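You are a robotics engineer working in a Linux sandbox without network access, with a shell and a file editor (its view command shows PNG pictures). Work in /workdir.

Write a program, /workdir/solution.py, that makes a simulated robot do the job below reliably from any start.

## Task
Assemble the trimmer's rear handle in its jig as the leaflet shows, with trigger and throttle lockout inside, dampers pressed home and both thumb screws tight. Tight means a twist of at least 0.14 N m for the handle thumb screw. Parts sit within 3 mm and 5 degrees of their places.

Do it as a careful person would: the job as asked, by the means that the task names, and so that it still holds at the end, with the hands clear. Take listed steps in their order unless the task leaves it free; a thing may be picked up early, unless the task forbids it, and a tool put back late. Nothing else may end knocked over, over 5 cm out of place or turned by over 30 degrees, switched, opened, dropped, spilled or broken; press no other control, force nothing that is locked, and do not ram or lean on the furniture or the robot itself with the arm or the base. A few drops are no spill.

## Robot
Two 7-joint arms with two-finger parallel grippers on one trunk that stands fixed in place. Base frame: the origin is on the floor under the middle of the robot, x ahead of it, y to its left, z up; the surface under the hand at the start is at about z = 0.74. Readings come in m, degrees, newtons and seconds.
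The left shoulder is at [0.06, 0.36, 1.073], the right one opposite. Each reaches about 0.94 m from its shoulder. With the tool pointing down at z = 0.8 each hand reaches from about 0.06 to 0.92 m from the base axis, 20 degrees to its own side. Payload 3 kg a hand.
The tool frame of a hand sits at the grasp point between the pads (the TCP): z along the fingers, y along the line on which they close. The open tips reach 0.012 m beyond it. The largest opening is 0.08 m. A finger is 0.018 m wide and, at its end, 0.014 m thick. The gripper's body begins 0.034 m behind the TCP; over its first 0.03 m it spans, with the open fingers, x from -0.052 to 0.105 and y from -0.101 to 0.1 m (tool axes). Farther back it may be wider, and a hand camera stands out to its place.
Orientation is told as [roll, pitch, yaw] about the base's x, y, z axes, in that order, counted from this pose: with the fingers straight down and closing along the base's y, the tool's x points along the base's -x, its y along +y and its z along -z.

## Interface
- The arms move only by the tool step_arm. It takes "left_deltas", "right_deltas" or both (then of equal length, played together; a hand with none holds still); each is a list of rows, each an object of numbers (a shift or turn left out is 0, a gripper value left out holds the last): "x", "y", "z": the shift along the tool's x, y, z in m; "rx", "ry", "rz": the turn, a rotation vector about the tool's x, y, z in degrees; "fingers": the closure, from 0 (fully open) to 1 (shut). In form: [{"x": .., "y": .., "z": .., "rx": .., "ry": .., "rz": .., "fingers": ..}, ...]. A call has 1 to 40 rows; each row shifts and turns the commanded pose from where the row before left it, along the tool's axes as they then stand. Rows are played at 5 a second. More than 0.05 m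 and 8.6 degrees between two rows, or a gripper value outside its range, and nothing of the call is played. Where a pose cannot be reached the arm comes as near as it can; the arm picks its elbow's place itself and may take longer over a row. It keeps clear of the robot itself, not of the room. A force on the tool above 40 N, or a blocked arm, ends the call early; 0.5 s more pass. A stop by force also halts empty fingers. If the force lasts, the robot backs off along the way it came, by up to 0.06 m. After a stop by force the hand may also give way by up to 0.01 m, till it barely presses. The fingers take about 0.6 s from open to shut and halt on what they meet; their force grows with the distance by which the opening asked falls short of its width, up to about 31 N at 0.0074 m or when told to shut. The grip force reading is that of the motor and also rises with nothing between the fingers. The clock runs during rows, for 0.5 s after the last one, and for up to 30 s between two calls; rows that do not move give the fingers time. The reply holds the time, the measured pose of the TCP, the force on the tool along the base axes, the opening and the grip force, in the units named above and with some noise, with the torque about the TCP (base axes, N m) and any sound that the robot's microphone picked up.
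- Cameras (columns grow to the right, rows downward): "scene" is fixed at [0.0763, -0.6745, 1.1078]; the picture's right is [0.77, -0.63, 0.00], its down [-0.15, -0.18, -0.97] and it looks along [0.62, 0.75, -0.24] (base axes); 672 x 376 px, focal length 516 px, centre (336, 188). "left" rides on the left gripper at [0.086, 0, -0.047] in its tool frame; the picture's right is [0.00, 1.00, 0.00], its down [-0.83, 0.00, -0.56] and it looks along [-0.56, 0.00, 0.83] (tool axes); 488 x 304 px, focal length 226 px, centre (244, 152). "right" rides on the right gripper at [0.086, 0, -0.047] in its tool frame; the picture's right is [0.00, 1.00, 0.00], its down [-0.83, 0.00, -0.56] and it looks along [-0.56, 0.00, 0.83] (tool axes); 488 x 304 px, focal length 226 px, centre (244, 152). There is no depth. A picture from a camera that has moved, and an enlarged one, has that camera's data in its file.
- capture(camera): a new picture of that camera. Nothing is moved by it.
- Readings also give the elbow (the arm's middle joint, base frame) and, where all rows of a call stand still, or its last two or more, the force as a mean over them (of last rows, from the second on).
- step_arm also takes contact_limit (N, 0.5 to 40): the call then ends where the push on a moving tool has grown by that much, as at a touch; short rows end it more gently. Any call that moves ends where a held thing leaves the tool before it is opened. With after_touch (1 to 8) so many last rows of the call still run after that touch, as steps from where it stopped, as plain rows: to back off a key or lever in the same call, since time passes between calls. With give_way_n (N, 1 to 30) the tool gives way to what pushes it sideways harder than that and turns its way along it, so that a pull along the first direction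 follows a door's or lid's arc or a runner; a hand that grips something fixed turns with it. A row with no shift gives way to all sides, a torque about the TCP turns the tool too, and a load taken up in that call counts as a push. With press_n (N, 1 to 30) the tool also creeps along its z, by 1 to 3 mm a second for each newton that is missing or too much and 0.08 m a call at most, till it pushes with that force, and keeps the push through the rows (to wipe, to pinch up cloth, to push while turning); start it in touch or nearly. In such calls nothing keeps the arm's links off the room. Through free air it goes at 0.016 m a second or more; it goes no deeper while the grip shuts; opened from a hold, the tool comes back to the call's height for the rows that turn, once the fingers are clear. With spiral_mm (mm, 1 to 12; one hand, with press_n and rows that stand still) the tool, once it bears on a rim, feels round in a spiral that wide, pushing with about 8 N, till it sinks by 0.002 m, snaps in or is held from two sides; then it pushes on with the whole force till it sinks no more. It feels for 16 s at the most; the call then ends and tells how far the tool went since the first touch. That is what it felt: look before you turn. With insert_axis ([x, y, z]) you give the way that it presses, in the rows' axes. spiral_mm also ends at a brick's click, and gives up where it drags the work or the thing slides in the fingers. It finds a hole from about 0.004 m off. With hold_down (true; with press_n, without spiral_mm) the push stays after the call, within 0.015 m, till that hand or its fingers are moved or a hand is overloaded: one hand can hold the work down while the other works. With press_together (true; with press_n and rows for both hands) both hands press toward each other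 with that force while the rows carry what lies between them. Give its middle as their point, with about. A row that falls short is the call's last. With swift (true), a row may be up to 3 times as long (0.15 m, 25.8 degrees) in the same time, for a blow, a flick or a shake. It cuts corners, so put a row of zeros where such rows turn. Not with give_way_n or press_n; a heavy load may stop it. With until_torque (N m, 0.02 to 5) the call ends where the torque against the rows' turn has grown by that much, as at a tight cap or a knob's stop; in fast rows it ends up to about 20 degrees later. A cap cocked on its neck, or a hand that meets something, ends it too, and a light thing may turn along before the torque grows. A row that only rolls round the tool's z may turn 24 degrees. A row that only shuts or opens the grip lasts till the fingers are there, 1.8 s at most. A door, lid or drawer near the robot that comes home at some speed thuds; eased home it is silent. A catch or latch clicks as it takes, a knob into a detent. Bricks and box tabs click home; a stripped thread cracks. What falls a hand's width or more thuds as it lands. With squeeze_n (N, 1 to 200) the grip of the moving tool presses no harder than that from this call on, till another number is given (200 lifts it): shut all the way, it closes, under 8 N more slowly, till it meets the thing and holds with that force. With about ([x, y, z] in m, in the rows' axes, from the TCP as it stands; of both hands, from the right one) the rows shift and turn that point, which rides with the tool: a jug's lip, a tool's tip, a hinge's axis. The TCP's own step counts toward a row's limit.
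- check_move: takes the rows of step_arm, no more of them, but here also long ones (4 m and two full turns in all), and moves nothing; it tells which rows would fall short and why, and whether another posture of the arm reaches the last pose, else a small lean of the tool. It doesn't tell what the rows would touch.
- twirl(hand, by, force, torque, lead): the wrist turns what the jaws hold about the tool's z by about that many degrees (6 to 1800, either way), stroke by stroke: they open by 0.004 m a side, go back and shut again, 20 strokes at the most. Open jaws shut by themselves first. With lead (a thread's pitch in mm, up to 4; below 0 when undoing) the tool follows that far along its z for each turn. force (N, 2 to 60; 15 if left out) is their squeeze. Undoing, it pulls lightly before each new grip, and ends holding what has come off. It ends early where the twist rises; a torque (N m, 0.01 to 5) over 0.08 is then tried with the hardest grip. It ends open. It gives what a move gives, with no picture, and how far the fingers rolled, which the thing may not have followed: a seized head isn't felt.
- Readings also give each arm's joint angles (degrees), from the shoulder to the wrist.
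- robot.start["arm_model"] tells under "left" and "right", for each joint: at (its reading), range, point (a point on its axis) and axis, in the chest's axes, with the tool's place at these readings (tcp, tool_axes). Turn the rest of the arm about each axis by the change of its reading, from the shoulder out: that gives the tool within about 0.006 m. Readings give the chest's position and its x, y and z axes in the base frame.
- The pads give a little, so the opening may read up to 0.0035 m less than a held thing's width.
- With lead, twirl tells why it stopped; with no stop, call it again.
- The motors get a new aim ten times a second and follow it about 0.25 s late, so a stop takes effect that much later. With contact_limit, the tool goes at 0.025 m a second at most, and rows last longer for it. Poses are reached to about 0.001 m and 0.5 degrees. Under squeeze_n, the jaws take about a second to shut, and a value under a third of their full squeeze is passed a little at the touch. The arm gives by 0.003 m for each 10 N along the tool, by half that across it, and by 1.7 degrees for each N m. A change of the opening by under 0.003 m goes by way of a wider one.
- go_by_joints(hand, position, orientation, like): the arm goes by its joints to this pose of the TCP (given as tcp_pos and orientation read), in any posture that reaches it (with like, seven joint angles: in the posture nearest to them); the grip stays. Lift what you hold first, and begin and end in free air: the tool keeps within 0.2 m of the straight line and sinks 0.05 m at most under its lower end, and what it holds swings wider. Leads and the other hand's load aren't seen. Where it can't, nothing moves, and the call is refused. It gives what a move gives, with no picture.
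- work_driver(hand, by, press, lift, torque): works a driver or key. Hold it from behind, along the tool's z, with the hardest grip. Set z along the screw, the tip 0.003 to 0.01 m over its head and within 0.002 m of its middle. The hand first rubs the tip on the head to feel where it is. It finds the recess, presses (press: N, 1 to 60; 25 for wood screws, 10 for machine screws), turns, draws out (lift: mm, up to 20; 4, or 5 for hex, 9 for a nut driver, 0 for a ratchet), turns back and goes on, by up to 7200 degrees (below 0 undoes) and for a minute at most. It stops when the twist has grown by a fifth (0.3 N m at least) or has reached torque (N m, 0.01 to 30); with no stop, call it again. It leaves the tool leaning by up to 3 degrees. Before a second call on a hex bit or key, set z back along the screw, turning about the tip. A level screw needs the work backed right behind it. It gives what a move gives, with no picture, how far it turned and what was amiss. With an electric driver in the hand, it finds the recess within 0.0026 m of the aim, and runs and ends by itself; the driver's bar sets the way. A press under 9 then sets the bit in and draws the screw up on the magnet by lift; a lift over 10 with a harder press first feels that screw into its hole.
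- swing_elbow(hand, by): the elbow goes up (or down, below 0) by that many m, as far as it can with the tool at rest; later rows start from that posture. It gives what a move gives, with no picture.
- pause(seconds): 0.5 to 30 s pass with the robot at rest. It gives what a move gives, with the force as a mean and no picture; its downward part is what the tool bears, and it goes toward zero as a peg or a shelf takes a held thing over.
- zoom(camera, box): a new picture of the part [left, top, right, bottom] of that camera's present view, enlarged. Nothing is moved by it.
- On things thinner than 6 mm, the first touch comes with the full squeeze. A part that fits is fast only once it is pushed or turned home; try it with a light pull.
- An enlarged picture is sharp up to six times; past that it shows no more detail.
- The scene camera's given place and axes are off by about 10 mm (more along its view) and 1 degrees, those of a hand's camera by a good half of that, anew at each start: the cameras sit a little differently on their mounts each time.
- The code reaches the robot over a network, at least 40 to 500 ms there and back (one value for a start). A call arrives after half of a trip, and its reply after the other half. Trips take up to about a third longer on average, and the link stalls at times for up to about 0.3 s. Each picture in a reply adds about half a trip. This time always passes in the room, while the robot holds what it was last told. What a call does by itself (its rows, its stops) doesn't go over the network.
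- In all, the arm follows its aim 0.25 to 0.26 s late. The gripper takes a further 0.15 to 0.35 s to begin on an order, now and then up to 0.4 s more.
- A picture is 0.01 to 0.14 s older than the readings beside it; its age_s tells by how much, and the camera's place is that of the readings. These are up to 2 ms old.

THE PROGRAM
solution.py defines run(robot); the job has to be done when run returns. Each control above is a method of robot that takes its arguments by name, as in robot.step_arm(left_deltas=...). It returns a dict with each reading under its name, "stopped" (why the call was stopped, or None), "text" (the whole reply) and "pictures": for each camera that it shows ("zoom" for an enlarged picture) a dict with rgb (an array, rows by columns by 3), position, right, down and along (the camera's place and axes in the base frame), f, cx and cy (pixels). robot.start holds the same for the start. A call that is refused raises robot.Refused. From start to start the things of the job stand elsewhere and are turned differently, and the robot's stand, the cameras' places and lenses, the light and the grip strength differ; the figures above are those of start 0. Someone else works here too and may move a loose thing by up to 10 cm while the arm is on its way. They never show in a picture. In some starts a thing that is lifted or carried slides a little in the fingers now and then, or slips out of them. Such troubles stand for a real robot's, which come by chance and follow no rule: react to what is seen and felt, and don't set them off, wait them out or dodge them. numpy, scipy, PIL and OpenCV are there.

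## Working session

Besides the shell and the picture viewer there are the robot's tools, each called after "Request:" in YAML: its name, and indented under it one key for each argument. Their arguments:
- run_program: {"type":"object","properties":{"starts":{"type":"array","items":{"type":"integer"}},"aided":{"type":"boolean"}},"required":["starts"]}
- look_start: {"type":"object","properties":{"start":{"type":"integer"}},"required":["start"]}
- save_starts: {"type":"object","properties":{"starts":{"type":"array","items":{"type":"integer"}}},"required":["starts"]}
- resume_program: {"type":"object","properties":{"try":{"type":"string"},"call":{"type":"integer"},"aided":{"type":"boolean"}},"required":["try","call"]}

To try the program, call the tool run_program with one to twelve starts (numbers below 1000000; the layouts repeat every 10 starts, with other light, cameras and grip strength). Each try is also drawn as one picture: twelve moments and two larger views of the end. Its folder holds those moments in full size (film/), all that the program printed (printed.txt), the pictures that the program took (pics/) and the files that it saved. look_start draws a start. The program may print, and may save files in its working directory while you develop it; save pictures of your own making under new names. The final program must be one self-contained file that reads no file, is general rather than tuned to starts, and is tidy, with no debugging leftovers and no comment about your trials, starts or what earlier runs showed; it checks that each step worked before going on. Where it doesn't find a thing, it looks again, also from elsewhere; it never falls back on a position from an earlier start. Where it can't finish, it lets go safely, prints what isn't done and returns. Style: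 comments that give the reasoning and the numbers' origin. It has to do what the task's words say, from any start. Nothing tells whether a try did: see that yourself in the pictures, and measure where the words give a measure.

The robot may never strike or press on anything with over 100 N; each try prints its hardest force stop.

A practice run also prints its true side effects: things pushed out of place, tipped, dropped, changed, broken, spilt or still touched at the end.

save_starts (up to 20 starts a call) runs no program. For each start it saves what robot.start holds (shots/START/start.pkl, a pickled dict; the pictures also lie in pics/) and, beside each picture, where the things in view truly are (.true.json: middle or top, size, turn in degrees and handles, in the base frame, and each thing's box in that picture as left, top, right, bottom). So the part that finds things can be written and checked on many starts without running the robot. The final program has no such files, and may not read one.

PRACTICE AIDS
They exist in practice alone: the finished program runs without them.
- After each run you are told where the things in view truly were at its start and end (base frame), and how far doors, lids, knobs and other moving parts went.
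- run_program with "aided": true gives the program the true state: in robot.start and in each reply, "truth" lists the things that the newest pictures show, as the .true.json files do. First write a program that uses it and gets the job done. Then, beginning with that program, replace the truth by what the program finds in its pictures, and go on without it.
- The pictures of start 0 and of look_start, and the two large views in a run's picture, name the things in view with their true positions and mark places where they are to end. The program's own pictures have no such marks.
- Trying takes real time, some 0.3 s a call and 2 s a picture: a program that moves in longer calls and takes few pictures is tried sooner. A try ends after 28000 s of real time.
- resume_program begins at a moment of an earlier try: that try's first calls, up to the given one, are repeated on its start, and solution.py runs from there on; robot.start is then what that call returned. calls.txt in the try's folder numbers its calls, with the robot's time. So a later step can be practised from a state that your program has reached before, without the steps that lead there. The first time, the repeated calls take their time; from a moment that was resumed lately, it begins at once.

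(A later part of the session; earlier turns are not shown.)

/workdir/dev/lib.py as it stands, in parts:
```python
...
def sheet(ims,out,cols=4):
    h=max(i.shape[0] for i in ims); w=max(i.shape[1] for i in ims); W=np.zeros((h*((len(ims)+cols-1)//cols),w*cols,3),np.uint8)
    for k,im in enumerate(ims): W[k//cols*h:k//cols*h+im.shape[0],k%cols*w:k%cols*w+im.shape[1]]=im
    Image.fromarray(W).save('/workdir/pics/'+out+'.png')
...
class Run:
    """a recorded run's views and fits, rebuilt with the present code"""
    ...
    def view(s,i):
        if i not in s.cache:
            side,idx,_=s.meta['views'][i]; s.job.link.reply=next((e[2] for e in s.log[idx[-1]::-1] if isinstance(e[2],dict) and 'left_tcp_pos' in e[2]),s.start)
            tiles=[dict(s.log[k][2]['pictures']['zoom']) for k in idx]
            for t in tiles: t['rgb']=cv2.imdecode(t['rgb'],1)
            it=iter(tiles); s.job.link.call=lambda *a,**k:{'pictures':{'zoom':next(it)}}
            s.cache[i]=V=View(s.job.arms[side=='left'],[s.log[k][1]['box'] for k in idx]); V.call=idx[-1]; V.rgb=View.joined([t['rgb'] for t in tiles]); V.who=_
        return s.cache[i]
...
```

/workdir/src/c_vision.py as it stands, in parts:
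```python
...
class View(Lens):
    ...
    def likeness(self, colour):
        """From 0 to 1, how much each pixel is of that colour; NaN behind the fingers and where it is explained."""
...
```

```bash
cd /workdir/dev; grep -E "jig\?|TROUBLE|calibrated|upper|located|stray|\[\(" ../runs/036_start48/notes.txt | cut -c1-140 | head -50; echo; grep -B8 -A3 "force on the tool passed" ../runs/036_start45/notes.txt | cut -c1-170;  grep -B2 -A7 "isn't where" ../runs/036_start45/notes.txt | grep -v stray| cut -c1-170; cat > t65.py <<'EOF'
from lib import *
r=Run(sys.argv[1]); ims=[]; print([a.table_colour for a in r.job.arms])
for i in map(int,sys.argv[3:]):
    v=r.view(i); L=v.likeness(sys.argv[2])
    ims+=[cv2.resize(x,(488,304),interpolation=cv2.INTER_AREA) for x in (v.rgb,np.dstack([(255*np.nan_to_num(L)).astype(np.uint8)]*3))]
sheet(ims,'a',2)
EOF
./py t65.py 036_start48 "dark grey" 0 1 2
```

```text
 37 jig? 0.61 0.08 [886.02 215.73 751.96 0 -0 161.06]
 37 jig? 0.67 0.31 [767.12 -101.44 751.76 0 -0 -90.7]
 37 jig? 0.68 0.45 [764.57 -105.38 752.82 -0 -0 -89.93]
 37 TROUBLE the lower shell isn't seen
 76 jig? 0.58 0.10 [884.42 216.44 751.84 0 0 161.09]
 76 jig? 0.64 0.63 [766.96 -101.4 751.14 0 -0 -90.68]
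 76 jig? 0.49 0.50 [761.8 -91.45 752.19 0 0 -88.88]
 76 jig? 0.68 0.66 [766.09 -108.04 751.97 -0 -0 -89.96]
 96 calibrated right [0.34 -4.33 10.51 0.53 0.05 -0.04] [768.76 -103.88 751.59 -0 -0 -90.08] 0.43
101 calibrated right [0.34 -3.88 9.84 0.58 0.05 -0.02] [768.71 -103.9 752.3 -0 -0 -90.11] 0.43
117 calibrated left [-1.22 -0.48 -7.45 -0.37 0.75 -0.87] [769.01 -103.88 750.7 -0 -0 -90] 0.49
117 calibrated left [-1.07 0.39 -8.93 -0.34 0.68 -0.73] [768.68 -103.7 752.29 -0 -0 -90.16] 0.49
117 upper shell [(0.46, 880, 218, 162)]
117 throttle lockout [(1.1, 611, 197, 9)]
117 trigger [(1.0, 613, -13, 51)]
117 stop switch [(0.97, 804, -443, -161)]
117 cable guide [(0.98, 685, -252, 154)]
117 damper [(0.98, 772, -297, 0), (0.98, 606, -204, 0)]
117 thumb screw [(1.01, 569, -150, -1), (0.86, 597, -305, -1)]
117 return spring [(0.76, 886, 85, 0), (0.67, 759, -282, 0), (0.64, 463, 0, 0), (0.55, 613, -187, 0)]
266   located return spring 1.00 [699.03 68.04 749.4] lean 0.00 yaw -118.50
423 upper shell []
423   stray [827.5 175 764.3] 0.23
423   stray [955 -237.5 753.3] 0.17
423   stray [555 -125 753.3] 0.14
423   stray [960 -110 753.3] 0.14
429   located upper shell 0.23 [744.53 -95.85 772.61] lean 10.77 yaw 105.08
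438   located upper shell 0.00
447   located upper shell 0.07 [927.33 -212.56 790.68] lean 25.11 yaw -69.59
453   located upper shell 0.04 [533.05 -89.77 811.81] lean 17.85 yaw -176.55
460   located upper shell 0.05 [954.34 -55.76 803.08] lean 9.89 yaw -106.39
496 upper shell []
496   stray [842.5 220 745.3] 0.22
496   stray [962.5 -95 753.3] 0.19
496   stray [555 -90 753.3] 0.16
496   stray [555 -322.5 753.3] 0.13
506   located upper shell 0.00
516   located upper shell 0.05 [521.11 -126.57 821.15] lean 23.35 yaw 135.01
522   located upper shell 0.05 [480.64 -333.34 804.94] lean 41.83 yaw 100.38
562 upper shell []
562   stray [845 230 745.3] 0.25
562   stray [987.5 187.5 745.3] 0.20
562   stray [960 -127.5 753.3] 0.14
571   located upper shell 0.06 [918.31 213.6 795.62] lean 23.79 yaw -15.37

 71 stop switch [(1.08, 759, -294, 113)]
 71 cable guide [(0.98, 638, -336, -174), (0.68, 959, 34, 111)]
 71 damper [(1.01, 791, -194, -1), (0.77, 915, -290, 0)]
 71 thumb screw [(0.99, 694, -274, 0), (0.98, 758, -145, 0)]
 71 return spring [(1.05, 884, 62, 0), (0.6, 949, 174, 0), (0.58, 986, -143, 0), (0.57, 469, -10, 0)]
 72 plan damper right direct cost 1.25 pitch 0.00 0.00 yaw 45.00 grip [0 0 23.5] 18
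 76   measured damper 1 [791.75 -193.51 740.37 0 0 -0.51] change [0.55 0.84 -0.03] 1.00
 76 plan damper right direct cost 0.64 pitch 0.00 0.00 yaw 45.00 grip [0 0 23.5] 18
 77 TROUBLE the right arm stopped in row 2 (right hand): the force on the tool passed its limit at 40 N (the readings are from after the stop); the commanded pose is now 
 78 plan damper right direct cost 0.71 pitch -0.00 0.00 yaw 75.00 grip [0 0 23.5] 18
 80   measured damper 1 [791.17 -193.24 740.33 0 0 -0.51] change [-0.58 0.26 -0.04] 0.92
 80 plan damper right direct cost 0.64 pitch -0.00 0.00 yaw 75.00 grip [0 0 23.5] 18
304 plan thumb screw right direct cost 0.93 pitch -0.00 0.00 yaw 120.00 grip [0 0 32] 22
307   measured thumb screw 1 [751.79 -142.31 740.4 0 0 -0.2] change [-5.78 2.41 0.01] 0.15
307 TROUBLE the thumb screw isn't where it was
318 thumb screw []
324   located thumb screw 0.85 [745.75 -131.75 763.39] lean 43.04 yaw 117.10
324   settled thumb screw False [745.75 -131.75 763.39] 43.04 -6.00
--
388     lower [0.26 -0.24 -0.24] [-0.1, -0.7, 0.4] None None
389   measured thumb screw 2 [695.24 -273.64 740.36 -0 -0 0.23] change [0.01 0 -0.02] 0.00
389 TROUBLE the thumb screw isn't where it was
400 thumb screw [(0.48, 647, -302, 0)]
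406   located thumb screw 0.87 [642.75 -298.25 744.39] lean 178.00 yaw -0.00
406   settled thumb screw False [642.75 -298.25 744.39] 178.00 -25.00
[array([ 0.13688177, -0.25528055], dtype=float32), array([ 0.15148818, -0.2651695 ], dtype=float32)]
```

View /workdir/pics/a.png

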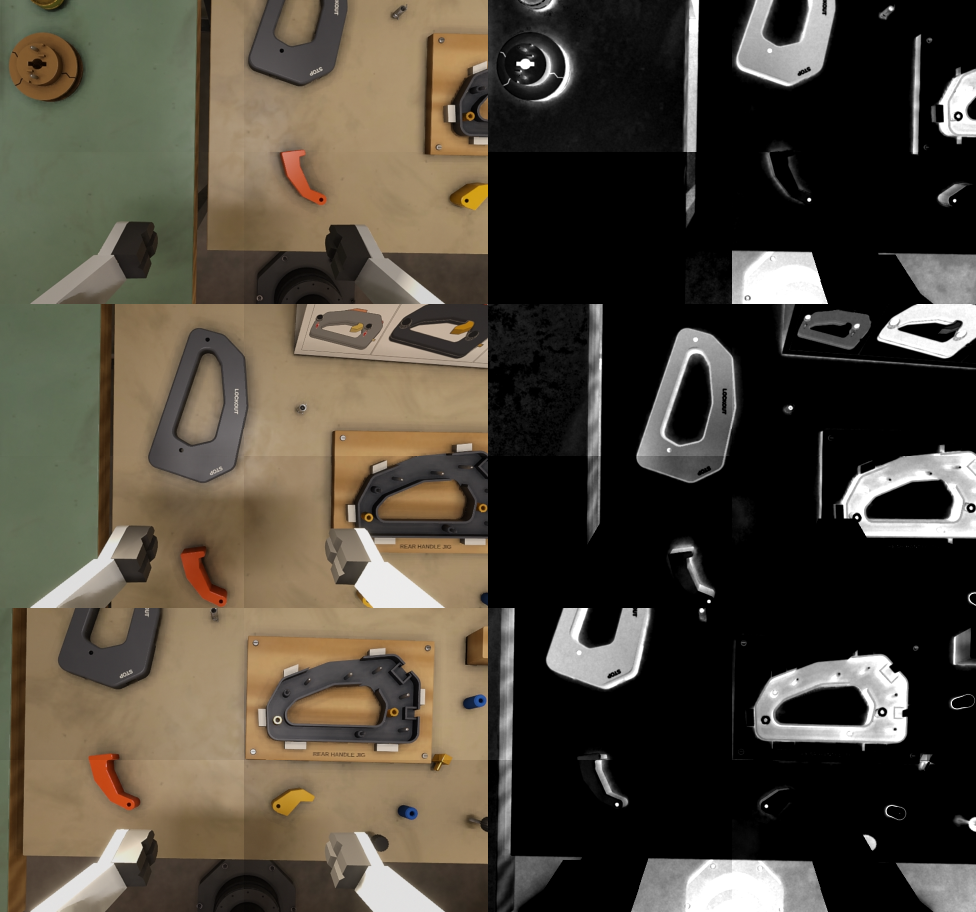

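```bash
cd /workdir/src; wc -l *.py; cat c_vision.py
```

```text
   201 a_geometry.py
   133 b_parts.py
   439 c_vision.py
   259 d_arm.py
   217 e_plan.py
   437 f_bench.py
   519 g_job.py
  2205 total


# ---------------------------------------------------------------- seeing
# Colours are told by log(red / green) and log(blue / green), less those of the table in the same
# picture; that takes out exposure, shadow and the camera's colour cast. Each class is a score of
# those two and of the log brightness, with the scores at which it begins and at which it is sure.

COLOURS = {
    "blue": (lambda a, b, light: b - a, 0.7, 1.3),
    "red": (lambda a, b, light: a, 0.22, 0.6),
    "yellow": (lambda a, b, light: -b - np.maximum(a, -3 * a - 0.3), 0.12, 0.5),
    "brass": (lambda a, b, light: np.exp(light) * (0.35 - b), 0.15, 0.5),
    "grey": (lambda a, b, light: np.minimum(b, 1.2 - b), 0.04, 0.3),
    "dark grey": (lambda a, b, light: np.minimum(b.clip(-0.1, 0.5), 1 + 3.5 * a) - 0.5 * light, 0.1, 0.75),
    "hole": (lambda a, b, light: -light, 0.6, 2.2),
}


# The hand camera's pose in the tool's frame, from the told places of its pictures.
CAMERA = frame(85.85, 0, -47.4, 0, -34.22) @ frame(yaw=90)


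def chroma(rgb):
    logs = np.log(cv2.GaussianBlur(rgb.astype(np.float32), (0, 0), 0.7) + 4)
    return np.dstack([logs[..., 0] - logs[..., 1], logs[..., 2] - logs[..., 1], logs.mean(2)])


def stripes(light, scale):
    """How plainly each place is striped at the spring's pitch of 2 mm (a little less when seen aslant).
    The coil mirrors what is round it, so it has no colour of its own."""
    small = cv2.resize(light, None, fx=4 / scale, fy=4 / scale, interpolation=cv2.INTER_AREA)
    fine = (small - cv2.GaussianBlur(small, (0, 0), 3)).clip(-0.05, 0.05)  # cut, so that one hard edge doesn't count
    u, v = np.mgrid[-20:21, -20:21] / 4
    energy = 0
    for angle in np.radians(np.arange(0, 180, 12)):
        along, across = u * math.cos(angle) + v * math.sin(angle), v * math.cos(angle) - u * math.sin(angle)
        window = np.exp(-(along / 2.2) ** 2 / 2 - across ** 2 / 2)
        waves = [np.float32(window / window.sum() * wave(2 * np.pi * along / 1.8)) for wave in (np.cos, np.sin)]
        energy = np.maximum(energy, np.hypot(*[cv2.filter2D(fine, -1, wave) for wave in waves]))
    return (cv2.resize(energy, light.shape[::-1]) - 0.008) / 0.012


class Lens:
    """A pinhole: picture size, focal length and centre."""

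    def __init__(self, shape, f, centre):
        self.shape, self.f, self.centre = shape, f, np.asarray(centre, float)

    def pixels(self, points):
        return self.centre + self.f * points[..., :2] / np.maximum(points[..., 2:], 1.0)

    def contains(self, pixels):
        return ((pixels >= 0) & (pixels <= np.array(self.shape[::-1]) - 1)).all(-1)


class View(Lens):
    """A hand camera's picture (one, or a square of tiles) and the pose it was taken from."""

    def __init__(self, arm, boxes):
        self.boxes = [[int(edge) for edge in box] for box in boxes]
        tiles = [arm.link.call("zoom", camera=arm.side, box=box)["pictures"]["zoom"] for box in self.boxes]
        told = tiles[0]
        self.tiles = [tile["rgb"] for tile in tiles]
        super().__init__(self.joined(self.tiles).shape[:2], told["f"], (told["cx"] - 0.5, told["cy"] - 0.5))
        self.arm, self.opening, self.told = arm, arm.opening, np.eye(4)
        axes = np.array([told["right"], told["down"], told["along"]], float).T
        self.told[:3, :3] = Rotation.from_matrix(axes).as_matrix()
        self.told[:3, 3] = 1000 * np.asarray(told["position"])
        self.offset = self.told[:3, 3] - carry(arm.pose, CAMERA[:3, 3])
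        self.hidden = None
        self.explained = {}  # by colour, where things of that colour are known to be
        self.lid = np.zeros(self.shape, bool)  # where the upper shell's top is

    @staticmethod
    def joined(tiles):
        n = math.isqrt(len(tiles))
        return np.vstack([np.hstack(tiles[k:k + n]) for k in range(0, n * n, n)])

    @property
    def nominal(self):
        return frame(*-self.arm.offset) @ self.told

    @property
    def camera(self):
        return self.nominal @ self.arm.mount

    @property
    def tool(self):
        return self.nominal @ inv(CAMERA)

    def project(self, points):
        return self.pixels(carry(inv(self.camera), points))

    def on_level(self, pixel, z):
        camera = self.camera
        ray = camera[:3, :3] @ np.r_[(np.asarray(pixel) - self.centre) / self.f, 1]
        return camera[:3, 3] + ray * (z - camera[2, 3]) / min(ray[2], -0.05)

    @functools.lru_cache(3)  # they take much memory, so they are kept for the latest views only
    def colours(self):
        """Both chromas and the brightness against the table's; each tile has its own exposure."""
        tiles = []
        for tile in map(chroma, self.tiles):
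            few = tile[::4, ::4].reshape(-1, 3)
            table = few[np.abs(few[:, :2] - self.arm.table_colour).max(1) < 0.13]
            plenty = len(table) > 0.15 * len(few)
            level = np.median(table, 0) if plenty else np.r_[self.arm.table_colour, np.percentile(few[:, 2], 75)]
            tiles.append(tile - level.astype(np.float32))
        return cv2.split(self.joined(tiles))

    def fingers(self):
        """Where the fingers are in the picture, with a margin that is wide until the camera is calibrated."""
        margin = 0.8 if self.arm.calibrated else 12
        if self.hidden is None or self.hidden[0] != margin:
            bodies = [prism(box(-9.5 - margin, 9.5 + margin, *sorted([side * (self.opening / 2 - margin), side * (
                self.opening / 2 + thick + margin)])), -30, end + margin)
                for side in (-1, 1) for thick, end in ((15.5, 12), (22, -7))]
            self.hidden = margin, Solid(*bodies).mask(self, inv(self.camera) @ self.tool) > 0
        return self.hidden[1]

    def likeness(self, colour):
        """From 0 to 1, how much each pixel is of that colour; NaN behind the fingers and where it is explained."""
        a, b, light = self.colours()
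        if colour == "striped":
            picture = stripes(light, self.scale(self.on_level(self.centre, TABLE + 15)))
        else:
            score, low, high = COLOURS["dark grey" if colour == "knob" else colour]
            picture = (score(a, b, light) - low) / (high - low)
        if colour == "knob" and self.lid.any():  # on the upper shell it shows only by its darker sides
            picture[self.lid] = (np.median(light[self.lid]) - light[self.lid] - 0.15) / 0.4
        picture = picture.clip(0, 1).astype(np.float32)
        picture[self.fingers() | self.explained.get(colour, False)] = np.nan
        return picture

    def scale(self, point):
        return self.f / max(20.0, carry(inv(self.camera), point)[2])


def find_edges(likeness, pixels, normals, reach):
    """Along each normal, the offset of the steepest fall in likeness, and its height (NaN if hidden)."""
    offsets = np.arange(-reach - 2, reach + 3.0)
    profile = sample(likeness, pixels[:, None] + offsets[:, None] * normals[:, None], np.nan)
    fall = (profile[:, :-4] + profile[:, 1:-3] - profile[:, 3:-1] - profile[:, 4:]) / 2
    hidden = np.isnan(fall[:, reach])
    fall = np.nan_to_num(fall)
    k = np.clip(np.argmax(fall * (1 - 0.4 * (offsets[2:-2] / reach) ** 2), 1), 1, 2 * reach - 1)
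    before, peak, after = (fall[np.arange(len(k)), k + j] for j in (-1, 0, 1))
    fine = np.clip(0.5 * (before - after) / np.minimum(before - 2 * peak + after, -1e-6), -1, 1)
    return k - reach + fine, np.where(hidden, np.nan, peak)


def fit(kind, views, in_cameras, spread, reach, trusted=None, heights=None):
    """Moves the part's silhouette onto the edges of its colour.

    in_cameras(x) gives the part's pose in each view's camera; x starts at zero and is expected within
    spread. reach is the first search range in mm. Points that aren't trusted, or that the heights hide,
    are left out. Returns x and the share of the silhouette that then lies on an edge in the worst view.
    """
    # Further unknowns, in pixels: each picture's own shift (0.002 of its focal length, for what the
    # calibration leaves), and last how far a colour's edge lies outside the true one.
    n = len(spread)
    prior = 1 / np.r_[spread, np.repeat([0.002 * view.f for view in views], 2), 0.5] ** 2
    x, steps = np.zeros(len(prior)), 0.01 * np.eye(n)
    looks = [(k, view, solid, view.likeness(colour)) for k, view in enumerate(views) for solid, colour in kind.looks]
    for halvings in (0, 0.5, 1, 2, 3, 4, 9, 9):
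        poses, shifted = in_cameras(x[:n]), [in_cameras(x[:n] + step) for step in steps]
        slopes, misses, ranges, owners, looked = [], [], [], [], np.zeros(len(views))
        for k, view, solid, likeness in looks:
            pose, own = poses[k], slice(n + 2 * k, n + 2 * k + 2)
            points, normals = solid.silhouette(view, pose, int(65 * solid.radius ** 0.5))
            keep = trusted(points) if trusted else np.ones(len(points), bool)
            if heights:
                keep &= heights.in_sight(carry(view.camera @ pose, points), view.camera[:3, 3])
            points, normals = points[keep], normals[keep]
            if not len(points):
                continue
            pixels, seen = view.pixels(carry(pose, points)), carry(pose, points)
            span = int(np.clip(max(reach / 2 ** halvings, 0.5) * view.f / np.median(seen[:, 2]), 3, 60))
            offset, height = find_edges(likeness, pixels + x[own] + x[-1] * normals, normals, span)
            looked[k] += np.isfinite(height).sum()
            good = height > 0.25
            moved = np.stack([view.pixels(carry(other[k], points)) - pixels for other in shifted], 1) / 0.01
            slope = np.zeros((len(points), len(x)))
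            slope[:, :n], slope[:, own], slope[:, -1] = (moved * normals[:, None]).sum(2), normals, 1
            slopes.append(slope[good])
            misses.append(offset[good])
            ranges.append(np.full(good.sum(), span))
            owners += [k] * good.sum()
        if sum(map(len, misses)) < 20:
            return x[:n], 0.0
        slopes, misses, ranges = np.vstack(slopes), np.concatenate(misses), np.concatenate(ranges)
        change = np.zeros(len(x))
        for _ in range(5):
            # Neighbouring points err together, so some twenty of them count as one.
            weights = 0.05 / (0.2 * ranges) ** 2 / (1 + ((misses - slopes @ change) / (0.45 * ranges)) ** 2) ** 2
            weights *= (ranges / 3) ** 1.5
            weighted = slopes.T * weights
            change = np.linalg.solve(weighted @ slopes + np.diag(prior), weighted @ misses - prior * x)
        x += change
    fitting = np.bincount(owners, np.abs(misses - slopes @ change) < 0.6 * ranges, len(views))
    return x[:n], (fitting / np.maximum(looked, 1))[looked >= 0.1 * looked.max()].min()


class Patch(Lens):
    """A cut-out of a likeness round a point, shrunk to so many px over the solid's radius, in which the
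    solid's silhouettes are tried up to roam mm off."""

    def __init__(self, solid, view, likeness, point, roam, size=28):
        self.solid, self.view, self.to_camera, self.pixel = solid, view, inv(view.camera), view.project(point)
        scale = min(view.scale(point), size / solid.radius)
        self.shrink, self.roam = scale / view.scale(point), int(roam * scale) + 1
        half = int(1.45 * solid.radius * scale) + 5
        warp = np.c_[self.shrink * np.eye(2), half + self.roam - self.shrink * self.pixel]
        patch = cv2.warpAffine(likeness, warp, (2 * (half + self.roam) + 1,) * 2, borderValue=np.nan)
        self.patch = np.nan_to_num(patch, nan=0.3)  # what is hidden may or may not be the part
        super().__init__((2 * half + 1,) * 2, view.f * self.shrink, (view.centre - self.pixel) * self.shrink + half)

    def places(self, spots):
        """Where in a response the solid has its middle at these spots."""
        return (self.view.project(spots) - self.pixel) * self.shrink + self.roam

    def correlate(self, template):
        return cv2.matchTemplate(self.patch, template.astype(np.float32), cv2.TM_CCORR)

    def response(self, pose):
        """For each shift of the silhouette, the likeness inside it less that around it."""
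        inside = self.solid.mask(self, self.to_camera @ pose)
        around = cv2.dilate(inside, np.ones((3, 3)), iterations=3) - inside
        return self.correlate(inside / max(1, inside.sum()) - around / max(1, around.sum()))


class CoilPatch(Patch):
    """The spring has no outline to speak of, so its turns are matched: a wave that winds round the coil."""
    TURN, ALONG = np.mgrid[0:2 * np.pi:0.05, 0.4:17.8:0.2].reshape(2, -1)
    OUTWARD = np.c_[np.cos(TURN), np.sin(TURN), 0 * TURN]
    SURFACE = COIL * OUTWARD + np.outer(ALONG, (0, 0, 1))
    WAVE = np.exp(1j * (2 * np.pi * ALONG / PITCH - TURN))

    def __init__(self, view, point, roam):
        light, scale = view.colours()[2], view.scale(point)
        fine = (light - cv2.GaussianBlur(light, (0, 0), 0.6 * scale)) * ~view.fingers()
        fine /= np.sqrt(cv2.GaussianBlur(fine ** 2, (0, 0), scale) + 0.02 ** 2)
        super().__init__(SPRING.solid, view, fine, point, roam, 50)

    def response(self, pose):
        """For each shift, the wave's strength in the picture, scaled to match a silhouette's response."""
        pose = self.to_camera @ pose
        points = carry(pose, self.SURFACE)
        facing = np.maximum(-(points * (self.OUTWARD @ pose[:3, :3].T)).sum(1) / np.linalg.norm(points, axis=1), 0) ** 2
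        cells = np.ravel_multi_index(self.pixels(points).round().astype(int).T[::-1], self.shape, mode="clip")
        templates = [np.bincount(cells, wave * facing, np.prod(self.shape)).reshape(self.shape)
                     for wave in (self.WAVE.real, self.WAVE.imag)]
        return 2.5 * np.hypot(*map(self.correlate, templates)) / (facing.sum() + 300)


class EdgePatch(Patch):
    """A screw has the shells' colour, so it is matched by the directions of its edges, on any ground."""

    def __init__(self, view, point, roam):
        edges = edge_directions(view, view.scale(point), 0.4, 0.08)
        edges[view.fingers() | view.explained["parts"]] = 0
        super().__init__(FALLEN_SCREW.solid, view, edges, point, roam, 48)

    def response(self, pose):
        inside = np.zeros(self.shape, np.float32)
        for body in self.solid.bodies:
            corners = np.round(16 * self.pixels(carry(self.to_camera @ pose, body.reshape(-1, 3)))).astype(np.int32)
            cv2.fillConvexPoly(inside, cv2.convexHull(corners), 1, shift=4)
        dy, dx = np.gradient(cv2.GaussianBlur(inside, (0, 0), 0.7))
        return self.correlate(np.dstack([dx * dx - dy * dy, 2 * dx * dy]) / (dx * dx + dy * dy).sum())


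def detect_spring(view, level):
    """The spring's sides mirror the table, so it is found by its top: a grey ring round a dark bore."""
    spacing, top = 0.7, level + SPRING_TOP
    x, y = view.on_level(view.centre, top)[:2]
    extent = min(400, (view.camera[2, 3] - top) * 1.2 * view.shape[1] / 2 / view.f)
    steps = np.arange(-extent, extent, spacing)
    spots = np.stack(np.broadcast_arrays(x + steps[np.abs(steps) < 260, None], y + steps, top), -1)
    a, b, light = view.colours()
    pixels = view.project(spots)
    grey, light = sample(np.where(view.fingers(), 0, np.minimum(b - a, 0.5)), pixels), sample(light, pixels)
    distance = np.hypot(*np.mgrid[-14:15, -14:15]) * spacing

    def mean(picture, inner, outer):
        kernel = ((distance >= inner) & (distance < outer)).astype(np.float32)
        return cv2.filter2D(picture, -1, kernel / kernel.sum())

    # Against table or wood the ring stands out by being grey, against the shell by being light.
    ring_light, ring_grey = mean(light, 4, 5.2), mean(grey, 4, 5.2)
    standing_out = np.maximum(ring_grey - np.abs(mean(grey, 7.5, 9.8)),
                              np.minimum(ring_grey, 0.3 * (ring_light - mean(light, 7.5, 9.8))))
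    score = np.minimum(ring_light - mean(light, 0, 3), standing_out / 0.2)
    peaks = np.argwhere((score > 0.3) & (score == cv2.dilate(score, np.ones((15, 15)))))
    return [(min(1.0, 0.3 + score[i, j] / 2), frame(*spots[i, j, :2], level)) for i, j in peaks]


def detect(kind, view, level):
    """Every place in a wide view where the part may stand on that level, as (score, pose)."""
    if kind is SPRING:
        return detect_spring(view, level)
    likeness = view.likeness(kind.colour)
    coloured = cv2.morphologyEx((likeness > 0.5).astype(np.uint8), cv2.MORPH_CLOSE, np.ones((3, 3)))
    _, _, stats, centres = cv2.connectedComponentsWithStats(coloured)
    solid, found = kind.solid, []
    turns = [frame(yaw=yaw) @ frame(*-solid.middle) for yaw in ([0] if kind.round else range(0, 360, 10))]
    for (_, _, width, height, area), pixel in zip(stats[1:], centres[1:]):
        point = view.on_level(pixel, level + solid.middle[2])
        scale = view.scale(point)
        if 0.12 < area / (np.pi * (solid.radius * scale) ** 2) < 2.5:
            roam = max(0.4 * solid.radius, max(width, height) / scale / 2 - 0.8 * solid.radius)
            patch = Patch(solid, view, likeness, point, roam)
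            peaks = [(cv2.minMaxLoc(patch.response(frame(*point) @ turn)), turn) for turn in turns]
            (_, score, _, at), turn = max(peaks, key=lambda peak: peak[0][1])
            if score > 0.45:
                middle = view.on_level(pixel + (np.array(at) - patch.roam) / patch.shrink, point[2])
                found.append((score, frame(*middle) @ turn))
    return found


def refine(kind, views, pose, reach=6.0, spread=(5, 5, 1, 0.01, 0.01, 10), axes=np.eye(4), **options):
    """The part's pose fitted to the views, and the share of its silhouette that fits. spread is how
    far the pose may be off along and about these axes, through the part's middle."""
    centre = axes.copy()
    centre[:3, 3] = carry(pose, kind.solid.middle)
    cameras = [inv(view.camera) @ centre for view in views]
    rest = inv(centre) @ pose
    x, share = fit(kind, views, lambda x: [camera @ nudge(x) @ rest for camera in cameras], spread, reach, **options)
    return centre @ nudge(x) @ rest, share


@functools.cache
def attitudes(kind):
    """Poses with the part's middle at the origin, some 18 degrees apart, for every way that it can lie.
    The upper shell is too wide to topple; it and the spring's turns need finer steps."""
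    finer = {UPPER_SHELL: (8, 16), SPRING: (6, 90), FALLEN_SCREW: (9, 180)}
    step, most = finer.get(kind, (18, 90 if kind.reversible else 180))
    return [frame(yaw=heading, pitch=lean) @ frame(yaw=spin) @ frame(*-kind.solid.middle)
            for lean in range(0, most + 1, step)
            for heading in np.linspace(0, 360, max(1, round(360 / step * math.sin(math.radians(lean)))), False)
            for spin in range(0, 1 if kind.round else 360, step)]


def contrast(solid, view, colour, pose):
    return Patch(solid, view, view.likeness(colour), carry(pose, solid.middle), 0).response(pose).max()


def matches(patches, point, roam, turns):
    """For each attitude, how well the patches together show it at its best spot near the point, and that pose."""
    spots = point + np.mgrid[-12:13, -12:13, -12:13].reshape(3, -1).T * roam / 12
    places = [patch.places(spots) for patch in patches]
    for turn in turns:
        scores = sum(sample(patch.response(frame(*point) @ turn), at) for patch, at in zip(patches, places))
        yield scores.max() / len(patches), frame(*spots[scores.argmax()]) @ turn


def recognise(kind, views, point, heights):
    """The pose that best explains close views from several sides, however the part lies near the point,
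    and how well it does. The attitudes that suit the first view are tried at every spot of a grid, and the
    best are refined."""
    solid, roam = kind.solid, 8 + 0.5 * kind.solid.radius if kind is not FALLEN_SCREW else 15

    def possible(pose, give):
        """Nothing lies under the table, and no pin stands out through the upper shell's top."""
        tops = carry(pose, LID_SPOTS)
        return carry(pose, solid.vertices)[:, 2].min() > heights.grid.min() - give and (
            kind is not UPPER_SHELL or (heights.at(tops) - tops[:, 2]).max() < give)

    special = {SPRING: CoilPatch, FALLEN_SCREW: EdgePatch}.get(kind)
    patches = [special(view, point, 1.3 * roam) if special
               else Patch(solid, view, view.likeness(kind.colour), point, 1.3 * roam, 20) for view in views]
    turns = sorted(attitudes(kind), key=lambda turn: -patches[0].response(frame(*point) @ turn).max())[:300]
    starts = [(score, pose) for score, pose in matches(patches, point, roam, turns)
              if possible(pose, 6)]
    if special and starts:  # these have no silhouette of one colour, so the same is done in finer steps
        score, pose = 0, max(starts, key=first)[1]
        for _ in range(4):
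            middle, before = carry(pose, solid.middle), score
            turns = [frame(*-middle) @ pose @ frame(*solid.middle) @ nudge((0, 0, 0, a, b, 0)) @ frame(*-solid.middle)
                     for a in range(-6, 7, 2) for b in range(-6, 7, 2)]
            score, pose = max(matches([special(view, middle, 5) for view in views], middle, 3, turns), key=first)
            if score < before + 0.01:
                break
        if kind is FALLEN_SCREW:  # the jig has edges enough to match half of it, but no dark knob
            score += 0.45 * max(contrast(SCREW.solid, view, "knob", pose) for view in views) - 0.1
        return score, pose
    fits = []
    for _, pose in sorted(starts, key=first)[-8:]:
        pose, share = refine(kind, views, pose, 3 + 0.06 * solid.radius, (5, 5, 5, 15, 15, 15), heights=heights)
        score = np.mean([contrast(shape, view, colour, pose) for view in views for shape, colour in kind.looks])
        if possible(pose, 3):
            fits.append(((share + score) / 2, pose))
    return max(fits, key=first, default=(0.0, None))


def spring_from_above(views, pose):
    """The upright spring's pose from pictures straight down its bore, and how plainly they show it. Its
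    top turn mirrors the ceiling as a white ring; its yaw puts the upper leg's sides and end on edges."""
    steps, yaws = np.arange(-140, 141) / 10, np.arange(0, 360, 0.5)
    spots = carry(pose, np.stack(np.broadcast_arrays(steps, steps[:, None], SPRING_TOP), -1))
    radius = np.hypot(*np.mgrid[-60:61, -60:61]) / 10
    inside, ring, outside = (((radius > COIL + a) & (radius < COIL + b)).astype(np.float32)
                             for a, b in ((-1.1, -0.6), (-0.4, 0.4), (0.6, 1.1)))
    kernel = ring / ring.sum() - (inside / inside.sum() + outside / outside.sum()) / 2
    # For each of the three edges, a row of points just on the leg and one just beside it.
    along, across = np.linspace(3.2, LEG - 0.3, 8), np.linspace(-0.35, 0.35, 8)
    rows = [[np.broadcast_arrays(COIL + side * (WIRE + off), along) for off in (-0.25, 0.25)] for side in (-1, 1)]
    rows = np.moveaxis(rows + [[np.broadcast_arrays(COIL + across, LEG + off) for off in (-0.3, 0.3)]], 2, -1)
    rows = np.array([rows @ frame(yaw=yaw)[:2, :2].T for yaw in yaws])
    centres, contrasts, evidence = [], [], np.zeros(len(yaws))
    for view in views:
        picture = cv2.GaussianBlur(sample(np.dstack(view.colours()), view.project(spots)), (0, 0), 1)
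        _, peak, _, at = cv2.minMaxLoc(cv2.filter2D(picture[..., 1:].sum(2), -1, kernel)[80:-80, 80:-80])
        centres.append(steps[np.add(at, 80)])
        contrasts.append(peak)
        on, beside = np.moveaxis(sample(picture, 10 * (rows + centres[-1] - steps[0])).mean(3) * (2, 2, 1), 2, 0)
        evidence += np.log(0.04 + np.linalg.norm(on - beside, axis=2)).sum(1)
    return pose @ frame(*np.mean(centres, 0), 0, yaws[np.argmax(evidence)]), min(contrasts)


def edge_directions(view, scale, blur=0.1, faint=0.3):
    """Each pixel's edge direction as a doubled angle, which a change of light or background leaves alone.
    The picture is blurred by so many mm first; an edge of the faint contrast per mm counts half."""
    picture = cv2.GaussianBlur(np.dstack(view.colours()), (0, 0), max(0.7, blur * scale))
    dy, dx = np.gradient(picture * np.float32(scale), axis=(0, 1))
    energy = (dx * dx + dy * dy).sum(2) + faint ** 2
    return np.dstack([(dx * dx - dy * dy).sum(2), 2 * (dx * dy).sum(2)]) / energy[..., None]


def slide(kind, before, after, held):
    """Compares two pictures of a part in the fingers: its shift in mm, and how well it matches unshifted."""
    pose = inv(before.camera) @ before.tool @ held
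    scale = before.scale(before.tool[:3, 3])
    roam = int(6 * scale)
    inside = cv2.dilate(kind.solid.mask(before, pose), np.ones((int(scale) | 1,) * 2)) * ~before.fingers()
    old = edge_directions(before, scale) * inside[..., None]
    new = np.pad(edge_directions(after, scale), ((roam, roam), (roam, roam), (0, 0)))
    scores = cv2.matchTemplate(new, old, cv2.TM_CCORR) / (old * old).sum()
    return (np.array(cv2.minMaxLoc(scores)[3]) - roam) / scale, scores[roam, roam], scores.max()
```

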